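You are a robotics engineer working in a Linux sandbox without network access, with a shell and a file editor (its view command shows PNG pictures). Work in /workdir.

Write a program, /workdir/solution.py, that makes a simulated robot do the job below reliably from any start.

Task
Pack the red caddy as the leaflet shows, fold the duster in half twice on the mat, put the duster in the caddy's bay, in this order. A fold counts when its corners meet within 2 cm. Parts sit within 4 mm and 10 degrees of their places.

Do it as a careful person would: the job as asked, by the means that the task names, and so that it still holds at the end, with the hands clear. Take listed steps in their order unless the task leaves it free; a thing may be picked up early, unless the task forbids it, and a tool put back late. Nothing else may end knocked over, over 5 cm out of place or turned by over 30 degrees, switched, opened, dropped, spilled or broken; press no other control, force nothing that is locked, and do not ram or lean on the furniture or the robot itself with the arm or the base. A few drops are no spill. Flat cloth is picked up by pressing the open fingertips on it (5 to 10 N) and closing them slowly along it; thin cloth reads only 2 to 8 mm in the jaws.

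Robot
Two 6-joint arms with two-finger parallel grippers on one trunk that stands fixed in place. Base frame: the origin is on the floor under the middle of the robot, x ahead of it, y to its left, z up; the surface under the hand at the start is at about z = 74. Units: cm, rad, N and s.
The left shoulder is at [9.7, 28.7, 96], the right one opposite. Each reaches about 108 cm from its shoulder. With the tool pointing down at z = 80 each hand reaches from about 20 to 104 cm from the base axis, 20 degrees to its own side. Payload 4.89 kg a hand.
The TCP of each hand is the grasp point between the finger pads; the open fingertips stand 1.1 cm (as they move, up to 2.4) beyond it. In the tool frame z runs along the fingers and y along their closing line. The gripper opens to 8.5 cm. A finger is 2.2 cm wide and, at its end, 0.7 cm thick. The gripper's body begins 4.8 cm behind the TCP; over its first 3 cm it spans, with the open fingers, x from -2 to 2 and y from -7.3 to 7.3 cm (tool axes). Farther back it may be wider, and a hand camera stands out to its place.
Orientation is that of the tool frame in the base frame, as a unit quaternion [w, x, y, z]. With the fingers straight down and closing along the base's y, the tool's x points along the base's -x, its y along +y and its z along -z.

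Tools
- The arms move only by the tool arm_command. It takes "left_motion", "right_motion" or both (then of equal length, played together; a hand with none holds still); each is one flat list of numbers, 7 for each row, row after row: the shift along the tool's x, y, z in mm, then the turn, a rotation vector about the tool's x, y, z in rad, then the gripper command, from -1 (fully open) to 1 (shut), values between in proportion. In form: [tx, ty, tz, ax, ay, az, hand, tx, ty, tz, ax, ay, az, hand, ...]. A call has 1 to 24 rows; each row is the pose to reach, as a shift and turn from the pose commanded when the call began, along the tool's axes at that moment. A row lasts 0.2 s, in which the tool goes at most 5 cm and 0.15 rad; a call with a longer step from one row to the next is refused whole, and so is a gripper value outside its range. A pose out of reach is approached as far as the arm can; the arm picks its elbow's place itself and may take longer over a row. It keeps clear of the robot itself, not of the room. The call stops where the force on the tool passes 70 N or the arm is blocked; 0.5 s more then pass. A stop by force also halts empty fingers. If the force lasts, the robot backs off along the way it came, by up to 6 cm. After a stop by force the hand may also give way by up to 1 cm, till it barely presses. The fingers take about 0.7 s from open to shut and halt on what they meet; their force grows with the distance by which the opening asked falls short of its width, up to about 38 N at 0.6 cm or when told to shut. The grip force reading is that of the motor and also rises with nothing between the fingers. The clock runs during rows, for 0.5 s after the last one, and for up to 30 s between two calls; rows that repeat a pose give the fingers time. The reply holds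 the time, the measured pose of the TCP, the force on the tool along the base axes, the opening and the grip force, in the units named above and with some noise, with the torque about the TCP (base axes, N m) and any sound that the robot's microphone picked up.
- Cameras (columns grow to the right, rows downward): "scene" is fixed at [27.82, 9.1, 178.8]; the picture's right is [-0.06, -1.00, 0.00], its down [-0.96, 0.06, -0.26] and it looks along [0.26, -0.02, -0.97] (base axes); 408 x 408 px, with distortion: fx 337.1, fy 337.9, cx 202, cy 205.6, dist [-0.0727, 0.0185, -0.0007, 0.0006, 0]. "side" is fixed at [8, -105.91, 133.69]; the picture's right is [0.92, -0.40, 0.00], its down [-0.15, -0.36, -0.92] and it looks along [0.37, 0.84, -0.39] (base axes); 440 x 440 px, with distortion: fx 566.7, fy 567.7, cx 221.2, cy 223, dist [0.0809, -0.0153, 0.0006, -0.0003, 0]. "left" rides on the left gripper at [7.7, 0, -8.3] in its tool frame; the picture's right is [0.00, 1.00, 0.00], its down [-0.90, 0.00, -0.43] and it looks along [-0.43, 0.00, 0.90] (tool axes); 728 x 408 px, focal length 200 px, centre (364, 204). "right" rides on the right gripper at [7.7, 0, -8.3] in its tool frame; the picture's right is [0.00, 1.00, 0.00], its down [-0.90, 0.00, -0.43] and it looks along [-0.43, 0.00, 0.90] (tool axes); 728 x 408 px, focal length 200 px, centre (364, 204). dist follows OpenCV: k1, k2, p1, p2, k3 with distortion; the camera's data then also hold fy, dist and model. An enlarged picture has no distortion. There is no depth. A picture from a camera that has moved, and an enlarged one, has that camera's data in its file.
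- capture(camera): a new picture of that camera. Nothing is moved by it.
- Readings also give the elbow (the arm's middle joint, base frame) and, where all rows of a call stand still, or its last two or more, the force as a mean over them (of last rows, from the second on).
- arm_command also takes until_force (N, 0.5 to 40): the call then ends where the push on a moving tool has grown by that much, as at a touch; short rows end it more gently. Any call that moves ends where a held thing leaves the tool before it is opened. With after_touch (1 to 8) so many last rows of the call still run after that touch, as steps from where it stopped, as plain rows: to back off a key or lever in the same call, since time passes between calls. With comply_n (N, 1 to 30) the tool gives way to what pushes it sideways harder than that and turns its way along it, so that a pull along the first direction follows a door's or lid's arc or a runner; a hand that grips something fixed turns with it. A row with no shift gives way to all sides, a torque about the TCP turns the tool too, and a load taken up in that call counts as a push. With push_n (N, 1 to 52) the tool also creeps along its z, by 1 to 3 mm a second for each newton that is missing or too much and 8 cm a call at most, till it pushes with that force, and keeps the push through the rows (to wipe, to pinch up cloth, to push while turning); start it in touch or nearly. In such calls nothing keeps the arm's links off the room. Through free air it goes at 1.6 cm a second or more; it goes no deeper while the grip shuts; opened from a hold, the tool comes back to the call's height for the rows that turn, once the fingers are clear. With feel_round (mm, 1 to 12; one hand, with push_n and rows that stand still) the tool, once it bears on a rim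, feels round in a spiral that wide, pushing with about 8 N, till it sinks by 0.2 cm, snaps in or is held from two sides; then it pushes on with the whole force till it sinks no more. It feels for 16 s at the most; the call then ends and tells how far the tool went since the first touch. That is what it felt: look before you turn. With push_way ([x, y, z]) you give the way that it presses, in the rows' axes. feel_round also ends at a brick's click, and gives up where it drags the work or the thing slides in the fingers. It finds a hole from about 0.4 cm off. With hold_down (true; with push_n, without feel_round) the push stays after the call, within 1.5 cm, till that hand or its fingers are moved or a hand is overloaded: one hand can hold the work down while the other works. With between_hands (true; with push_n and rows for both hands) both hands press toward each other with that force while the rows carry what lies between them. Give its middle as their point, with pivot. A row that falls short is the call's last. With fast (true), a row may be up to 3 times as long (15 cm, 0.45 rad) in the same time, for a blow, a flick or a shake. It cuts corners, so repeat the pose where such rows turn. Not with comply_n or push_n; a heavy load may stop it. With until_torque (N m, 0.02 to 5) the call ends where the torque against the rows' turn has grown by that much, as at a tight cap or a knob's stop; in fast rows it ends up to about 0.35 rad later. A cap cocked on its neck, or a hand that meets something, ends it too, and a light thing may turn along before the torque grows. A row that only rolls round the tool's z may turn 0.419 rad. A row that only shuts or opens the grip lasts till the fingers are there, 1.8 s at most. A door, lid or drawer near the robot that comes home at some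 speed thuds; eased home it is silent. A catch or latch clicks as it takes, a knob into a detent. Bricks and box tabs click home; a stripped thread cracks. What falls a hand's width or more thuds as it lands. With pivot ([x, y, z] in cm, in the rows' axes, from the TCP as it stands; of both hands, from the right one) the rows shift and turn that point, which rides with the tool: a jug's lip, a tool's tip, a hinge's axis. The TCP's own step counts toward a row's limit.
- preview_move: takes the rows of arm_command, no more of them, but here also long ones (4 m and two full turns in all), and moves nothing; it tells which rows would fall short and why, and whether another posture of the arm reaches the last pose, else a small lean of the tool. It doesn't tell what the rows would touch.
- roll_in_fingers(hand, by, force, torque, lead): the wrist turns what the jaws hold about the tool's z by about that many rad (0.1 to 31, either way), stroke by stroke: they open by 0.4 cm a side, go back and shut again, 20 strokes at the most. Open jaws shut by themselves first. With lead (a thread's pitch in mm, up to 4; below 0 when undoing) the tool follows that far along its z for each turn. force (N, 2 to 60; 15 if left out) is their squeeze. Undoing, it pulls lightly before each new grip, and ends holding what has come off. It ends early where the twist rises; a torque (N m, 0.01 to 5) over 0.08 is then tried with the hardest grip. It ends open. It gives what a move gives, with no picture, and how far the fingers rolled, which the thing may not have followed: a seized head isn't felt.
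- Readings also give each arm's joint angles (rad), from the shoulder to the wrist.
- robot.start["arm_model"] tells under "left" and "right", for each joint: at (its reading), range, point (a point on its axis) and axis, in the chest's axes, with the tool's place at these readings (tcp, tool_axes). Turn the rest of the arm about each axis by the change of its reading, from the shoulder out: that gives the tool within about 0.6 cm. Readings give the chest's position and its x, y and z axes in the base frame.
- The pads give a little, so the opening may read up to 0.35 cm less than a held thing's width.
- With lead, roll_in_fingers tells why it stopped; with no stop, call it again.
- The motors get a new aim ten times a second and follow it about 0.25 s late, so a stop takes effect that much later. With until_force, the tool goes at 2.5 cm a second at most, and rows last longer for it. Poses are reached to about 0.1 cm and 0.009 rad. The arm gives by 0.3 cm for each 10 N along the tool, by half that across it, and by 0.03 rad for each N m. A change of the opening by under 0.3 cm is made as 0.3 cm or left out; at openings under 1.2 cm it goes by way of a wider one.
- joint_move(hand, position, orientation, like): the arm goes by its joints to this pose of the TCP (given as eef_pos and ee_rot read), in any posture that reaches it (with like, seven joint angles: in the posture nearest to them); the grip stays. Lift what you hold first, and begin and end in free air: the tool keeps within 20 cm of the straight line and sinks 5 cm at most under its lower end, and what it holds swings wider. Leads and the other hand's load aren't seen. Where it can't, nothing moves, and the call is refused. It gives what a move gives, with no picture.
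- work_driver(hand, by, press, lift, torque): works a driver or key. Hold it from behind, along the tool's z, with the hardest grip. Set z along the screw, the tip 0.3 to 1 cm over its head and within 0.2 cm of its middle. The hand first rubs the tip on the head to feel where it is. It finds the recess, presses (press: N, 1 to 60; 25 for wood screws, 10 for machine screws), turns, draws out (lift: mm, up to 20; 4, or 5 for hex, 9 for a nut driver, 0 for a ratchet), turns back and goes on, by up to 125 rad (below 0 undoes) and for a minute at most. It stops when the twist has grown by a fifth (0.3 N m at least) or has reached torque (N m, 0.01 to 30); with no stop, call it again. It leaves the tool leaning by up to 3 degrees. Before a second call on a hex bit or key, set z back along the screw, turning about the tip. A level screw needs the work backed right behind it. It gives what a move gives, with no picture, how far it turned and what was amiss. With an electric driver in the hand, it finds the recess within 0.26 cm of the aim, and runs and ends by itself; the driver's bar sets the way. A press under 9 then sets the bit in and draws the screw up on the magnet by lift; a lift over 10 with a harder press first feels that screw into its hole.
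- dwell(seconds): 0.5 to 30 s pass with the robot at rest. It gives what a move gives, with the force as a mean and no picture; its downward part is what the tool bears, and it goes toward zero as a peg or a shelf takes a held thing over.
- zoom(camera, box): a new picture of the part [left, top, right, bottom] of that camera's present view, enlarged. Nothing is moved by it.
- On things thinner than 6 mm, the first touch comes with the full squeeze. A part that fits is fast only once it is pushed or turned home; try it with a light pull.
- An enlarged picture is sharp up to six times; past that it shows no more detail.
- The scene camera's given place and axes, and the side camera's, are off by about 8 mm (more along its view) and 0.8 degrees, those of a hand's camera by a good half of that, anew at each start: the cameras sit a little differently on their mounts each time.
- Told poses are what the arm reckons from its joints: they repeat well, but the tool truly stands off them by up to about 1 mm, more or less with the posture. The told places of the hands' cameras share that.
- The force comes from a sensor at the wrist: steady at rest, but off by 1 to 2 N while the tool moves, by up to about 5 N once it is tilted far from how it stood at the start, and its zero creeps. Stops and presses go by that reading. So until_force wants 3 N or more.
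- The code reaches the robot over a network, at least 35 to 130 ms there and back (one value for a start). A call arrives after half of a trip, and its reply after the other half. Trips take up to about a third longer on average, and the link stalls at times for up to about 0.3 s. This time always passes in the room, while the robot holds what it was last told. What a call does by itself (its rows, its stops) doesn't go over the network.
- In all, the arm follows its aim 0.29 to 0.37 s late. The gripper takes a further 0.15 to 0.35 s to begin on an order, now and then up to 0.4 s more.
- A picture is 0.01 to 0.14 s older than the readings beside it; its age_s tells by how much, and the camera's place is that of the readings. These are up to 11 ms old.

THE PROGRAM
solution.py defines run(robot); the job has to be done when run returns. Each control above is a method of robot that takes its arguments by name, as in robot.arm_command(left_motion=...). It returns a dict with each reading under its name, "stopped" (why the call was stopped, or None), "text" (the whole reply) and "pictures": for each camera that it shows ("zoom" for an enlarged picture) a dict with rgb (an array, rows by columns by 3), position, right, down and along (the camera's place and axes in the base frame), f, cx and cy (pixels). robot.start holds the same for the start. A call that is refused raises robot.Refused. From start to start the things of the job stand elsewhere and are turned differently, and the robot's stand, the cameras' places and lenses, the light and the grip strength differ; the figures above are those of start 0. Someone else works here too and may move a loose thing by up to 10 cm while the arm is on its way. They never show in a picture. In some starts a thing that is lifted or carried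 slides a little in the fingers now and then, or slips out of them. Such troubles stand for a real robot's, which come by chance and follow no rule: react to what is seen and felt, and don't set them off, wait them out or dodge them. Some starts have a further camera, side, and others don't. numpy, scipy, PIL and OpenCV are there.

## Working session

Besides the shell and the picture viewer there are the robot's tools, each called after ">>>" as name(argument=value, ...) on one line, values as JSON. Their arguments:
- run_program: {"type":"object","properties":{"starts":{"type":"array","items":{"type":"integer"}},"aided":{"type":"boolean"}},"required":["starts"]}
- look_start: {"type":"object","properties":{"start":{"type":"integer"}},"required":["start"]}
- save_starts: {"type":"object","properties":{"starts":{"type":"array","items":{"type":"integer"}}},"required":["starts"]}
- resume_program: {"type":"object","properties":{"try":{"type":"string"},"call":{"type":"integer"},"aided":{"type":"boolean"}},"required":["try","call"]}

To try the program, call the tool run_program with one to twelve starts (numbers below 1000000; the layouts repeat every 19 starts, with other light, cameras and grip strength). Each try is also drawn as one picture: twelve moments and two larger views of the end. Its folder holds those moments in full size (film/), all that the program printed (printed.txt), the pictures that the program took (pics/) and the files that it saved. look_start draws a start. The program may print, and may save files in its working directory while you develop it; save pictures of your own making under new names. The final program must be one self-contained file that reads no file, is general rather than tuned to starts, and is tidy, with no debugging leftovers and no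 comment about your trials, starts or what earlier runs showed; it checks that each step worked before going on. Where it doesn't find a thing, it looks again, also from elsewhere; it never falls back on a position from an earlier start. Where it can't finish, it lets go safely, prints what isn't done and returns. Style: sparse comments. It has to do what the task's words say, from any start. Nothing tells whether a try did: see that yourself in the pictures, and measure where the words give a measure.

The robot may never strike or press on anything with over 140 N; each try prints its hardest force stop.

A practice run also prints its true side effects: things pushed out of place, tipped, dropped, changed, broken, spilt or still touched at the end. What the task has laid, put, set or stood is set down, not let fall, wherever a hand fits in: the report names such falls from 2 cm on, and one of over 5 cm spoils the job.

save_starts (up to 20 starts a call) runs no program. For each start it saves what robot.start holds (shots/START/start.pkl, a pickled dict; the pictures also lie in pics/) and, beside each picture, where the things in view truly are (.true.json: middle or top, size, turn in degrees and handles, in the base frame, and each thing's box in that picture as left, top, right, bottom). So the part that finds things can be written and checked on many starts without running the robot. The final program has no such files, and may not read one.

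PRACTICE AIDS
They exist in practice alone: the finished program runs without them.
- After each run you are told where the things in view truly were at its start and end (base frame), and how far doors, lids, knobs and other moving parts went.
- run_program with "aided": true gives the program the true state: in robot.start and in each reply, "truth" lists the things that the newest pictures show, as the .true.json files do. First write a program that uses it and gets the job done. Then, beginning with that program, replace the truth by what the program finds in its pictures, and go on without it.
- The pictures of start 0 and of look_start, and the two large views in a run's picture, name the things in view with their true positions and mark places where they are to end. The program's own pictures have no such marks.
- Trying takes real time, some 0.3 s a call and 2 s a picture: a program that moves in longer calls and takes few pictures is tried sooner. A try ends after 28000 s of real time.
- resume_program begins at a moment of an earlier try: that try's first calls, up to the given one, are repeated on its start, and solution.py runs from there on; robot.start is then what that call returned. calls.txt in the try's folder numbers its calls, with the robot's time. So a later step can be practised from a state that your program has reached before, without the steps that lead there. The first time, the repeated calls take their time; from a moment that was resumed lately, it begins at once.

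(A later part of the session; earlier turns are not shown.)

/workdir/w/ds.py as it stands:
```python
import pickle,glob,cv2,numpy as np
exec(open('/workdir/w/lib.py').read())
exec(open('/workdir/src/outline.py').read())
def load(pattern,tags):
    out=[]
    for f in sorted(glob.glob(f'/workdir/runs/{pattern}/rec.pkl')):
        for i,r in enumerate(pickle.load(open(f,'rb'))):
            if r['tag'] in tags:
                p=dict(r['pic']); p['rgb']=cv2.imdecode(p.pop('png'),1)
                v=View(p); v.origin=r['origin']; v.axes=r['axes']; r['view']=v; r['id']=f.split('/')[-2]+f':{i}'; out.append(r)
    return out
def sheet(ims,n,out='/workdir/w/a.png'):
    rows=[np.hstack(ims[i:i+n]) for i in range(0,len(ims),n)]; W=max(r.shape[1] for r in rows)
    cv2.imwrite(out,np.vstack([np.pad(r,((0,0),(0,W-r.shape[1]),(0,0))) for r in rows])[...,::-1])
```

```bash
cd /workdir; d=$(ls -dt runs/* | head -1); echo $d; cut -c1-170 $d/log.txt; tail -5 $d/printed.txt; python3 w/all.py "$(basename $d)" open,strip,packet
```

```text
runs/120_start84
start t527 Ba(-13.1,7.1,0.1) Bb(14.4,5.4,0.4) Ta(-12.9,6.8,0.5) Tb(13.9,4.9,1.0) [0.6, 0.9]
  gathered [0.48, 0.41] t548 Ba(-12.7,7.2,0.1) Bb(10.7,4.4,0.4) Ta(-12.9,6.8,0.5) Tb(10.5,3.6,0.6) [0.6, 0.8]
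   ridge [0.48, 0.41]
   hang t554 Ba(13.7,4.4,3.6) Bb(14.1,4.5,3.2) Ta(11.8,4.2,3.7) Tb(14.8,3.2,4.0) 3.1
   laid [0.41, 0.32] t561 Ba(2.9,6.3,1.2) Bb(3.3,6.0,1.3) Ta(2.4,6.1,0.2) Tb(2.7,5.2,1.5) 1.6
packet Ta-Ba [-0.5 -0.2] Tb-Bb [-0.6 -0.6] Bb-Ba [ 0.4 -0.4] z [0.2 1.3 1.4 1.5] 1.6 2.45
  along gathered Ta-Ba [-0.6 -0.1] Tb-Bb [-1.3 -0.4] Bb-Ba [ 0.4 -0.4] z [0.1 1.1 1.1 1.2] 1.4 0.41
  dragged Ta-Ba [-1.3 -0.1] Tb-Bb [-1.3 -0.1] Bb-Ba [ 0.4 -0.3] z [0.1 0.8 0.9 1.1] 2.0 0.36
  released Ta-Ba [-1.3  0.1] Tb-Bb [-1.3 -0.1] Bb-Ba [ 0.4 -0.2] z [0.1 1.  1.1 1.2] 2.0 2.96
   insets [1.1 0.9 0.8] [1.2 1.1 1.1] size 14.2 14.5
  PACKET 189 gap 1.4 excess 0.40 t586 Ba(-0.4,6.6,1.0) Bb(0.0,6.4,1.1) Ta(-1.7,6.6,0.1) Tb(-1.3,6.2,1.2) 2.0
  corner gathered Ta-Ba [-1.   0.3] Tb-Bb [-1.6  0.1] Bb-Ba [ 0.3 -0.6] z [0.3 1.3 1.1 1.1] 1.7 0.56
  dragged Ta-Ba [0.1 1.1] Tb-Bb [-1.6 -0.1] Bb-Ba [ 0.3 -1. ] z [0.3 1.8 1.2 1.2] 2.7 0.24
  released Ta-Ba [0.1 1.1] Tb-Bb [-1.6 -0.1] Bb-Ba [ 0.4 -0.9] z [0.3 1.8 1.2 1.2] 2.6 3.04
   insets [0.5 1.3 2.2] [1.9 1.9 2. ] size 15.2 14.3
  PACKET 191 gap 3.3 excess 0.86 t610 Ba(-3.0,5.1,1.8) Bb(-2.6,4.2,1.2) Ta(-2.9,6.2,0.3) Tb(-4.2,4.1,1.2) 2.6
  small gathered Ta-Ba [-0.3  1.1] Tb-Bb [-2.3  0.6] Bb-Ba [ 0.8 -1.2] z [0.4 1.6 1.  1.2] 2.6 1.0
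  dragged Ta-Ba [-0.2  1.2] Tb-Bb [-3.6  1.5] Bb-Ba [ 0.6 -1.3] z [0.4 1.7 1.  1. ] 3.9 0.95
  released Ta-Ba [-0.2  1.2] Tb-Bb [-3.4  1.4] Bb-Ba [ 0.6 -1.3] z [0.4 1.8 1.  1. ] 3.7 2.96
   insets [0.  0.9 1.8] [3.6 3.  2.7] size 14.9 15.8
  PACKET 198 gap 4.5 excess 1.38 t626 Ba(-2.5,4.9,1.8) Bb(-1.9,3.6,1.0) Ta(-2.8,6.2,0.4) Tb(-5.3,5.0,1.0) 3.7
   pinch left 4.6 w 0.36 []
  rolled 192 13.7 t647 Ba(24.3,-13.2,0.4) Bb(27.2,-11.9,0.8) Ta(22.1,-6.5,-0.1) Tb(24.1,-9.7,1.4) 7.5
4
```

View /workdir/w/a.png

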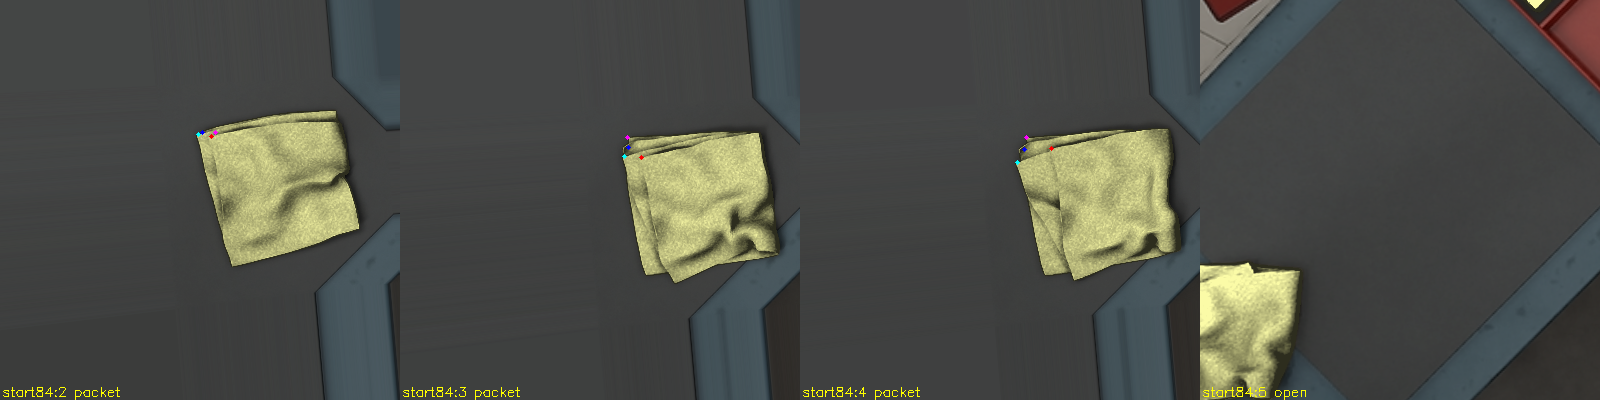

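```bash
cd /workdir; cat src/fold.py
```

```text
RIM = 0.9


class Duster:
    """Spreads the duster, folds it twice and puts it away."""

    def __init__(self, job):
        self.job, self.rig, self.hands = job, job.rig, ClothHands(job)
        self.site, self.arms = self.hands.site, self.hands.arms
        self.rig.soft_work, self.held = True, None
        self.first_way = flat(0.75 * np.pi)
        self.second_way = leftward(self.first_way)

    def silhouette(self, view):
        blobs = cv2.findContours(yellow(view.rgb), cv2.RETR_EXTERNAL, cv2.CHAIN_APPROX_NONE)[0]
        outlines = [Outline(view.on_level(blob[:, 0], CLOTH_LEVEL + 0.2)[:, :2], view) for blob in blobs
                    if cv2.contourArea(blob) > 150 and in_picture(view, blob[:, 0], 1).all()]
        return max((outline for outline in outlines if 70 < outline.area < 950 and norm(outline.centre - self.site[:2]) < 62),
                   key=lambda outline: outline.area, default=None)

    def look(self, near=None):
        self.hands.park()
        scene = self.job.scene
        outline = self.silhouette(scene.close_up(block(self.site if near is None else near, (24, 24), TABLE, TABLE)))
        for view in () if outline else self.job.sightings():
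            rough = self.silhouette(view)
            if rough:
                self.hands.park()
                return self.silhouette(scene.close_up(block(rough.centre, (24, 24), TABLE, TABLE))) or rough
        if not outline:
            raise Failed('the duster was not found')
        return outline

    def look_closely(self, near=None):
        outline = self.look(near)
        around = outline.centre + 1.3 * (outline.points - outline.centre)
        return self.silhouette(self.job.scene.close_up(np.insert(around, 2, CLOTH_LEVEL, axis=1))) or outline

    def unevenness(self, outline):
        """How far the sides and how far the tips are from those of the duster lying flat, in cm."""
        q = outline.quadrangle(self.site[2])
        sides = np.linalg.norm(q - np.roll(q, 1, 0), axis=1)
        border = np.array([np.linspace(a, b, 10, endpoint=False) for a, b in zip(q, np.roll(q, 1, 0))])
        gaps = np.linalg.norm(border[:, :, None] - outline.points, axis=-1).min(-1)
        log(f'   sides {sides.round(1)} gaps {gaps[:, 0].round(1)} {gaps[:, 2:9].max():.1f} skew {norm(q[0] - q[2]) - norm(q[1] - q[3]):.1f}')  #DBG
        skew = abs(norm(q[0] - q[2]) - norm(q[1] - q[3]))
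        return max(0.7 * (DUSTER_SIDE - sides.min()), gaps[:, 2:9].max(), 0.45 * skew), (gaps[:, 0] * [1, 0.6, 0.6, 1]).max()

    def iron(self, outline, unroll):
        """Draws the corners out square. A tip tucked under is rolled out by shifting the whole duster away from it."""
        middle, ahead, _ = outline.frame(self.site[2])
        q, outs = outline.quadrangle(self.site[2]), [flat(bearing(ahead) + np.pi / 4 + k * np.pi / 2) for k in range(4)]
        tips = [outline.leaves(corner - 5 * out, out) for corner, out in zip(q, outs)]
        gaps = [(corner - tip) @ out for corner, tip, out in zip(q, tips, outs)]
        missing = [max(0, DUSTER_SIDE / np.sqrt(2) - (tip - middle) @ out) for tip, out in zip(tips, outs)]

        def stroke(pair, plan):
            self.hands.iron({arm: (Spot(tips[k] - inset * outs[k], bearing(-outs[k])), tips[k] + (run - inset) * outs[k], press)
                             for arm, k in zip(self.arms, (pair, pair + 2)) for inset, run, press in [plan(k)]})

        worst = int(np.argmax(gaps))
        shift = 2 * gaps[worst] + 0.5
        if unroll and gaps[worst] > 0.7 and outside(local(self.job.mat, q - shift * outs[worst]), MAT_SIZE).max() < 3:
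            log('   unroll', worst, gaps[worst])  #DBG
            return stroke(worst % 2, lambda k: (gaps[k] + 0.65, -shift, 0.0) if k == worst else (2.5, shift + 0.4, 0.1))
        for pair in sorted((0, 1), key=lambda k: sum(missing[k::2])):
            if max(missing[pair::2]) >= min(0.6, max(missing)):
                stroke(pair, lambda k: (1.3, 1.3 + missing[k], 0.0))

    def best_edge(self, outline):
        """The two cleanest corners that lie an edge apart."""
        def flaw(k):
            was_held = self.held is not None and (outline.point(k) - outline.centre) @ unit(self.held - outline.centre) > 4
            return (abs(outline.corner(k)[0] - np.pi / 2) * 4 + 2 * was_held
                    + max(0, 14 - min(outline.straight(k, 1), outline.straight(k, -1))) / 5)

        flaws = {k: flaw(k) for k in outline.tips()}
        edges = {(a, b): outline.point(a) - outline.point(b) for a, b in product(flaws, flaws) if a < b}
        costs = {(a, b): flaws[a] + flaws[b] + abs(norm(edge) - DUSTER_SIDE) / 2 + abs(unit(edge) @ flat(self.site[2] / 2))
                 for (a, b), edge in edges.items() if norm(edge) > 18}
        return min(costs, key=costs.get, default=None)

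    def next_step(self, outline):
        """Names the step that leads on from a heap by way of a kite and a triangle to a square."""
        first, second = (outline.point(k) for k in outline.ends())
        apex = outline.point(outline.apex())
        if outside(local(self.job.mat, outline.centre), MAT_SIZE) > -4 or outside(local(self.job.caddy, outline.points), CADDY_SIZE).min() < -1.5:
            return 'fetch'
        if outline.area > 470 and self.best_edge(outline):
            return 'edge'
        if norm(first - second) < 32:
            return 'tip'
        wide = abs((apex - first) @ leftward(unit(second - first))) > 15
        return 'triangle' if wide and min(norm(apex - first), norm(apex - second)) > 21.5 else 'kite'

    def open_further(self, outline, step):
        """Does such a step; gives the place where the held part was laid."""
        hands, ends = self.hands, sorted(outline.ends(), key=lambda k: outline.corner(k)[0])
        if step == 'edge':
            a, b = self.best_edge(outline)
            inset = self.job.variant[1][0][2] if self.job.variant[0] else 0
            return hands.lay_by_two([self.at_hem(outline, a, b), self.at_hem(outline, b, a)], outline.centre, inset * (inset > 2))
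        if step == 'triangle':
            return self.open_triangle(outline.spot(outline.apex(), 6), outline.point(ends[0]))
        if step == 'kite':
            return hands.lay_by_two([outline.spot(k).pinches(AT_TIP) for k in ends], outline.centre)
        if step == 'tip':
            end = ends[0] if self.held is None else max(ends, key=lambda k: norm(outline.point(k) - self.held))
            return hands.lay_by_one(outline.spot(end), AT_TIP, outline.centre)
        spots = [Spot(point, bearing(outline.centre - point)) for point in outline.points[::4]]
        spots = [spot for spot in spots if hands.is_free(spot.point + 2.5 * flat(spot.inward), 4.6)]
        if not spots:
            raise Failed('the duster lies where it cannot be taken')
        wanted = self.site[:2] if step == 'fetch' else outline.point(outline.apex())
        spot = min(spots, key=lambda spot: norm(spot.point - wanted))
        return hands.lay_by_one(spot, AT_HEAP if step == 'fetch' else (*ON_TOP, *AT_TIP), outline.centre)

    def open_triangle(self, apex, end):
        """Slides the upper of the two corners at the apex out beyond the lower one, and takes it with one end."""
        out = -flat(apex.inward)
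        self.hands.slide({self.hands.arm_for(apex.point): (apex.point - 5 * out, 5.5 * out)})
        outline = self.look()
        corner = int((outline.points @ out).argmax())
        self.job.show(f'   slid {(outline.point(corner) - apex.point) @ out:.1f}')  #DBG
        end = min(outline.ends(), key=lambda k: norm(outline.point(k) - end))
        return self.hands.lay_by_two([self.at_hem(outline, corner, end, True), outline.spot(end).pinches((ALONG, *AT_TIP) if self.job.variant[0] is None else AT_TIP)], outline.centre)

    def at_hem(self, outline, k, other, apex=False):
        onward, ways = self.job.variant
        if onward is None:
            return outline.spot(k).pinches((ALONG, (np.pi / 2, 3.4, 1.1), WIDE, BROAD))
        if apex and ways[0][2] > 2:
            onward, ways = 2.4, HEM
        return outline.hem_spot(k, outline.way_round(k, other), onward).pinches(ways) + outline.spot(k).pinches((ALONG, ACROSS, BROAD))

    def spread_out(self, near=None):
        """Gives the outline once the duster lies flat on the mat."""
        steps, ironed = [], 0
        for _ in range(45):
            if self.rig.reply['clock'] > self.job.until: raise Failed('time')  #DBG
            outline = self.look(near)
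            self.job.keep('round', outline.view, outline=outline.points)  #DBG
            self.job.show(f'round {len(steps)} area {outline.area:.0f}')  #DBG
            on_mat = outside(local(self.job.mat, outline.centre), MAT_SIZE) < -8
            bent, blunt = self.unevenness(outline) if outline.area > 640 and on_mat else (np.inf, np.inf)
            if max(bent, blunt) < 0.6 + 0.1 * ironed:
                return outline
            if ironed < 3 and bent < 3.0 - 0.6 * ironed:
                log('  iron', round(bent, 1), round(blunt, 1))  #DBG
                self.iron(outline, ironed == 1)
                ironed += 1
                continue
            if bent < 0.6 + 0.04 * len(steps) and blunt < 0.9 + 0.04 * len(steps):
                return outline
            step = self.next_step(outline)
            if steps[-(4 if step == 'edge' else 2):] == [step] * (4 if step == 'edge' else 2):
                step = 'flank'
            log('  ' + step)  #DBG
            steps, ironed = steps + [step], 0
            self.held = self.open_further(outline, step)
            near = outline.centre if self.held is None else None
        raise Failed('the duster could not be spread out')

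    def fold_once(self, outline):
        """Folds the flat duster, the upper half a little short."""
        middle, ahead, across = outline.frame(self.site[2])
        return self.lift_along(outline, middle + 0.65 * RIM * ahead, across, 5.6, ahead)

    def lift_along(self, outline, middle, across, width, ahead):
        """Gathers a ridge at both ends of this line and lays the duster down doubled along it."""
        hands, swing = self.hands, wrap(bearing(self.first_way) - np.pi / 2 - bearing(across))
        aims = {arm: hands.aim(arm, outline.leaves(middle, arm.side * across) - arm.side * 1.4 * across,
                               bearing(across) + np.pi / 2, width, arm.side * across, swing) for arm in self.arms}
        if not all(aims.values()):
            return False
        hands.touch(aims)
        hands.gather(self.arms, 0.25, 12, 2)
        return hands.lay_doubled(self.first_way, swing, self.site[:2] + 2 * self.first_way)

    def even_hems(self):
        """Slides the upper half until it leaves an even rim of the lower half bare; gives the strip's outline, or None."""
        for attempt in range(6):
            strip = self.look_closely()
            q, (middle, way, onward) = strip.quadrangle(bearing(self.first_way)), strip.frame(bearing(self.first_way))
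            self.job.keep('strip', strip.view, names=self.job.names, outline=strip.points)  #DBG
            if not (340 < strip.area < 470 and 25.5 < norm(q[0] + q[1] - q[2] - q[3]) / 2 < 30.5):
                self.job.show(f'  STRIP bad {strip.area:.0f}')  #DBG
                return None
            bare = top_layer_inset(strip.view, q[1], q[2], CLOTH_LEVEL + 0.3)
            if not bare.any():
                widths = [norm(strip.leaves(middle + x * onward, way) - strip.leaves(middle + x * onward, -way)) for x in (9.3, 0, -9.3)]
                bare = np.minimum(0, DUSTER_SIDE - 2 * np.array(widths))
            self.job.show(f'  STRIP {strip.area:.0f} bare {bare.round(1)}')  #DBG
            excess = bare - RIM
            if np.abs(excess[::2]).max() < 0.3 + 0.06 * attempt and abs(excess[1]) < 0.25 + 0.03 * attempt:
                return strip
            mean, slope, strokes = (excess.sum() + excess[1]) / 4, (excess[0] - excess[2]) / 18.6, {}
            for arm in self.arms:
                x = -arm.side * 10.0
                pull = mean + slope * x
                from_crease = 10.5 if pull > -0.2 else 5.0
                point = strip.leaves(middle + x * onward, way) - (from_crease - max(0, pull) / 2) * way
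                strokes[arm] = point, 1.1 * (-pull * way - slope * from_crease * onward)
            self.hands.slide(strokes)
        return None

    def hem_seen(self, hem, way):
        """The outermost edge near this point, as the right hand's camera sees it."""
        view = self.job.hand_camera.close_up(block(hem, (4, 4), CLOTH_LEVEL, CLOTH_LEVEL))
        self.job.keep('hem', view)  #DBG
        steps = np.arange(-3, 3, 0.05)
        points = hem + np.linspace(-3, 3, 9)[:, None, None] * leftward(way) + steps[:, None] * way
        seen = sample(yellow(view.rgb), view.project(np.insert(points, 2, CLOTH_LEVEL, axis=-1)))
        return hem + way * np.percentile(steps[seen.argmax(1)], 70)

    def fold_again(self, strip):
        """The same across the strip. Fingers gather only what they touch, so one hand leans onto the bare rim."""
        hands, (left, right) = self.hands, self.arms
        middle, way, onward = strip.frame(bearing(self.first_way))
        hem, crease = (strip.leaves(middle - 0.3 * onward, side * way) for side in (-1, 1))

        def aim(arm, edge, inset, lean):
            return hands.aim(arm, edge - arm.side * way * inset, bearing(onward), 5.6, arm.side * way, lean=lean)

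        aims = {left: aim(left, crease, 1.6, 0.35), right: aim(right, hem, 0.85, 0.4)}
        if not all(aims.values()):
            return False
        hands.hover(aims, 8)
        hands.hover(aims, 3)
        aims[right] = aim(right, self.hem_seen(hem, way), 0.85, 0.4) or aims[right]
        hands.touch(aims, 3)
        hands.gather(self.arms, 0.25, 12, 2, 2.8 * onward)
        self.job.keep('ends', self.job.hand_camera.whole())  #DBG
        self.job.show(f'  gathered {[a.opening for a in self.arms]}')  #DBG
        return hands.lay_doubled(onward, 0, self.site[:2] + 5 * onward)

    def top_tip(self, packet, way):
        """The outermost corner on the packet's open sides, and how far inside it the top layer's tip lies."""
        q, level = packet.quadrangle(bearing(way)), self.hands.level(packet.centre) + 0.7
        hem, end = top_layer_inset(packet.view, q[1], q[2], level), top_layer_inset(packet.view, q[2], q[3], level)
        _, way, onward = packet.frame(bearing(way))
        near = packet.points[np.linalg.norm(packet.points - q[2], axis=1) < 6]
        corner = q[2] if len(near) == 0 else (near @ way).min() * way + (near @ onward).min() * onward
        log('   insets', hem.round(1), end.round(1), 'size', np.ptp(packet.points @ way).round(1), np.ptp(packet.points @ onward).round(1))  #DBG
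        return corner, max(0, 1.25 * hem[2] - 0.25 * hem[0]) * way + max(0, 1.25 * end[0] - 0.25 * end[2]) * onward

    def corner_gap(self, packet, way):
        """How far apart the four corners lie, judged by the top tip and by the packet's excess size."""
        self.job.keep('packet', packet.view, names=self.job.names, outline=packet.points, way=way)  #DBG
        if not 165 < packet.area < 240:
            return np.inf
        excess = np.sqrt(np.prod(cv2.minAreaRect(packet.points.astype(np.float32))[1])) - DUSTER_SIDE / 2
        gap = norm(self.top_tip(packet, way)[1])
        self.job.show(f'  PACKET {packet.area:.0f} gap {gap:.1f} excess {excess:.2f}')  #DBG
        return max(gap, 2.4 * excess)

    def even_corners(self):
        """Draws the top layer's tip out toward the others where it falls short."""
        for attempt in range(3):
            packet = self.look_closely()
            if attempt == 2 or not 1.5 < self.corner_gap(packet, self.first_way) < 3.5:
                break
            corner, gap = self.top_tip(packet, self.first_way)
            if norm(gap) < 1.5:
                break
            inward = unit(self.first_way + self.second_way)
            self.hands.slide({self.rig.left: (corner + gap + 2 * inward, -unit(gap) * min(1.6, norm(gap) - 0.8))}, 0.03)
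        return packet

    def reopen(self, packet):
        """Rolls the second fold out by the end of the first crease, and lays the strip down afresh."""
        hands, arm = self.hands, self.rig.left
        _, way, onward = packet.frame(bearing(self.first_way))
        corner, out = packet.quadrangle(bearing(way))[3], flat(self.site[2] / 2 + 1.2)
        swing = wrap(bearing(out) - bearing(-onward))
        if not hands.pinch(arm, [(corner + inset * onward - 2.2 * way, bearing(onward), 4.6) for inset in (3.2, 4.2)], way, swing):
            return False
        start, rot = hands.tip(arm)[:2], arm.rot
        arm.follow(*(dict(**arm.leaning(at(start + run * out, CLOTH_LEVEL + height), turn(UP * swing * min(1, run / 12)) @ rot), step=step)
                     for run, height, step in ((5, 5, 1.5), (14, 9, 2), (24, 7, 2), (30, 2.5, 2), (31, 0.5, 1))))
        hands.release([arm])
        strip = self.look(start + 18 * out)
        self.job.keep('open', strip.view)  #DBG
        q = strip.quadrangle(bearing(leftward(out)))
        self.job.show(f'  rolled {strip.area:.0f} {norm(q[0] - q[3]):.1f}')  #DBG
        if not (300 < strip.area < 460 and 25 < norm(q[0] - q[3]) < 30.5):
            return False
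        across = unit(q[3] - q[0])
        return self.lift_along(strip, (q[0] + q[3]) / 2 - 1.5 * leftward(across), across, 4.4, leftward(across))

    def put_in_bay(self, outline, high=4.2):
        """Draws the folded duster by its second crease over the rim, low enough for it to stay flat."""
        hands, arm, caddy = self.hands, self.rig.right, self.job.caddy
        middle, way, _ = outline.frame(bearing(self.second_way))
        bay, inward = place(caddy, BAY_PLACE), flat(caddy[2] - np.pi / 2)
        swing = wrap(bearing(inward) - bearing(way))
        aim = hands.aim(arm, outline.leaves(middle, way) - 2.3 * way, bearing(way), 6.0, swing=swing)
        if aim is None:
            return False
        aim['rot'] = turn(np.cross(UP, at(way, 0)) * 0.06) @ aim['rot']
        hands.touch({arm: aim})
        hands.gather([arm], count=7, shift=-2.6 * way)
        log('   carry', arm.opening)  #DBG
        if not hands.holding([arm]):
            hands.release([arm])
            return False
        start, rot = hands.tip(arm)[:2], arm.rot
        knots = np.array([start, start + 6 * way, bay - 14 * inward, bay - 6 * inward])

        def leg(xy, height, share=1.0):
            return dict(**arm.leaning(at(xy, CLOTH_LEVEL + height), turn(UP * swing * share) @ rot), step=1.5)

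        curve = [leg([(1 - t) ** 3, 3 * t * (1 - t) ** 2, 3 * t * t * (1 - t), t ** 3] @ knots, min(high, 1.5 + 5 * t), t)
                 for t in np.linspace(0, 1, 9)[1:]]
        landing = [leg(bay + along * inward, height) for along, height in ((0, high), (3, high - 1), (4.5, 1.5), (3, 0.6))]
        arm.follow(leg(start + way, 1.5, 0), *curve, *landing)
        hands.release([arm])
        return True

    def fold(self, near):
        """Gives the outline of the duster folded twice, or None."""
        outline = self.spread_out(near)
        self.job.name_corners(self, outline)  #DBG
        self.held = None
        strip = self.fold_once(outline) and self.even_hems()
        return self.even_corners() if strip and self.fold_again(strip) else None

    def seen_in_bay(self):
        """The duster's outline if it lies within the bay."""
        job = self.job
        job.stand_aside(self.rig.right)
        job.follow_caddy()
        packet = self.silhouette(job.scene.close_up(place(job.caddy, block(BAY_PLACE, (12, 12), TABLE, TABLE + RIM_TOP))))
        log('  in bay', packet and outside(local(job.caddy, packet.points) - BAY_PLACE, BAY_SIZE).max())  #DBG
        return packet if packet and outside(local(job.caddy, packet.points) - BAY_PLACE, BAY_SIZE).max() < 1 else None

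    def fold_and_stow(self):
        """Begins afresh with the spreading whenever a fold or the stowing has come out badly."""
        near = place(self.job.mat, (10, 30))
        for allowed in (1.65, 1.7, 1.75, 1.8, 1.9, 1.9, np.inf):
            packet, near = self.fold(near), None
            if not packet or self.corner_gap(packet, self.first_way) > allowed:
                continue
            self.job.follow_caddy()
            if not (self.put_in_bay(packet) or self.put_in_bay(self.look_closely())):
                continue
            packet, near = self.seen_in_bay(), place(self.job.caddy, BAY_PLACE)
            if self.job.frame: self.job.frame = (near, flat(self.job.caddy[2] + np.pi / 2), flat(self.job.caddy[2]), self.job.names)  #DBG
            if packet and self.corner_gap(packet, -flat(self.job.caddy[2])) < min(2.0, allowed + 0.3):
                return
        raise Failed('the duster does not lie neatly folded in the bay')
```

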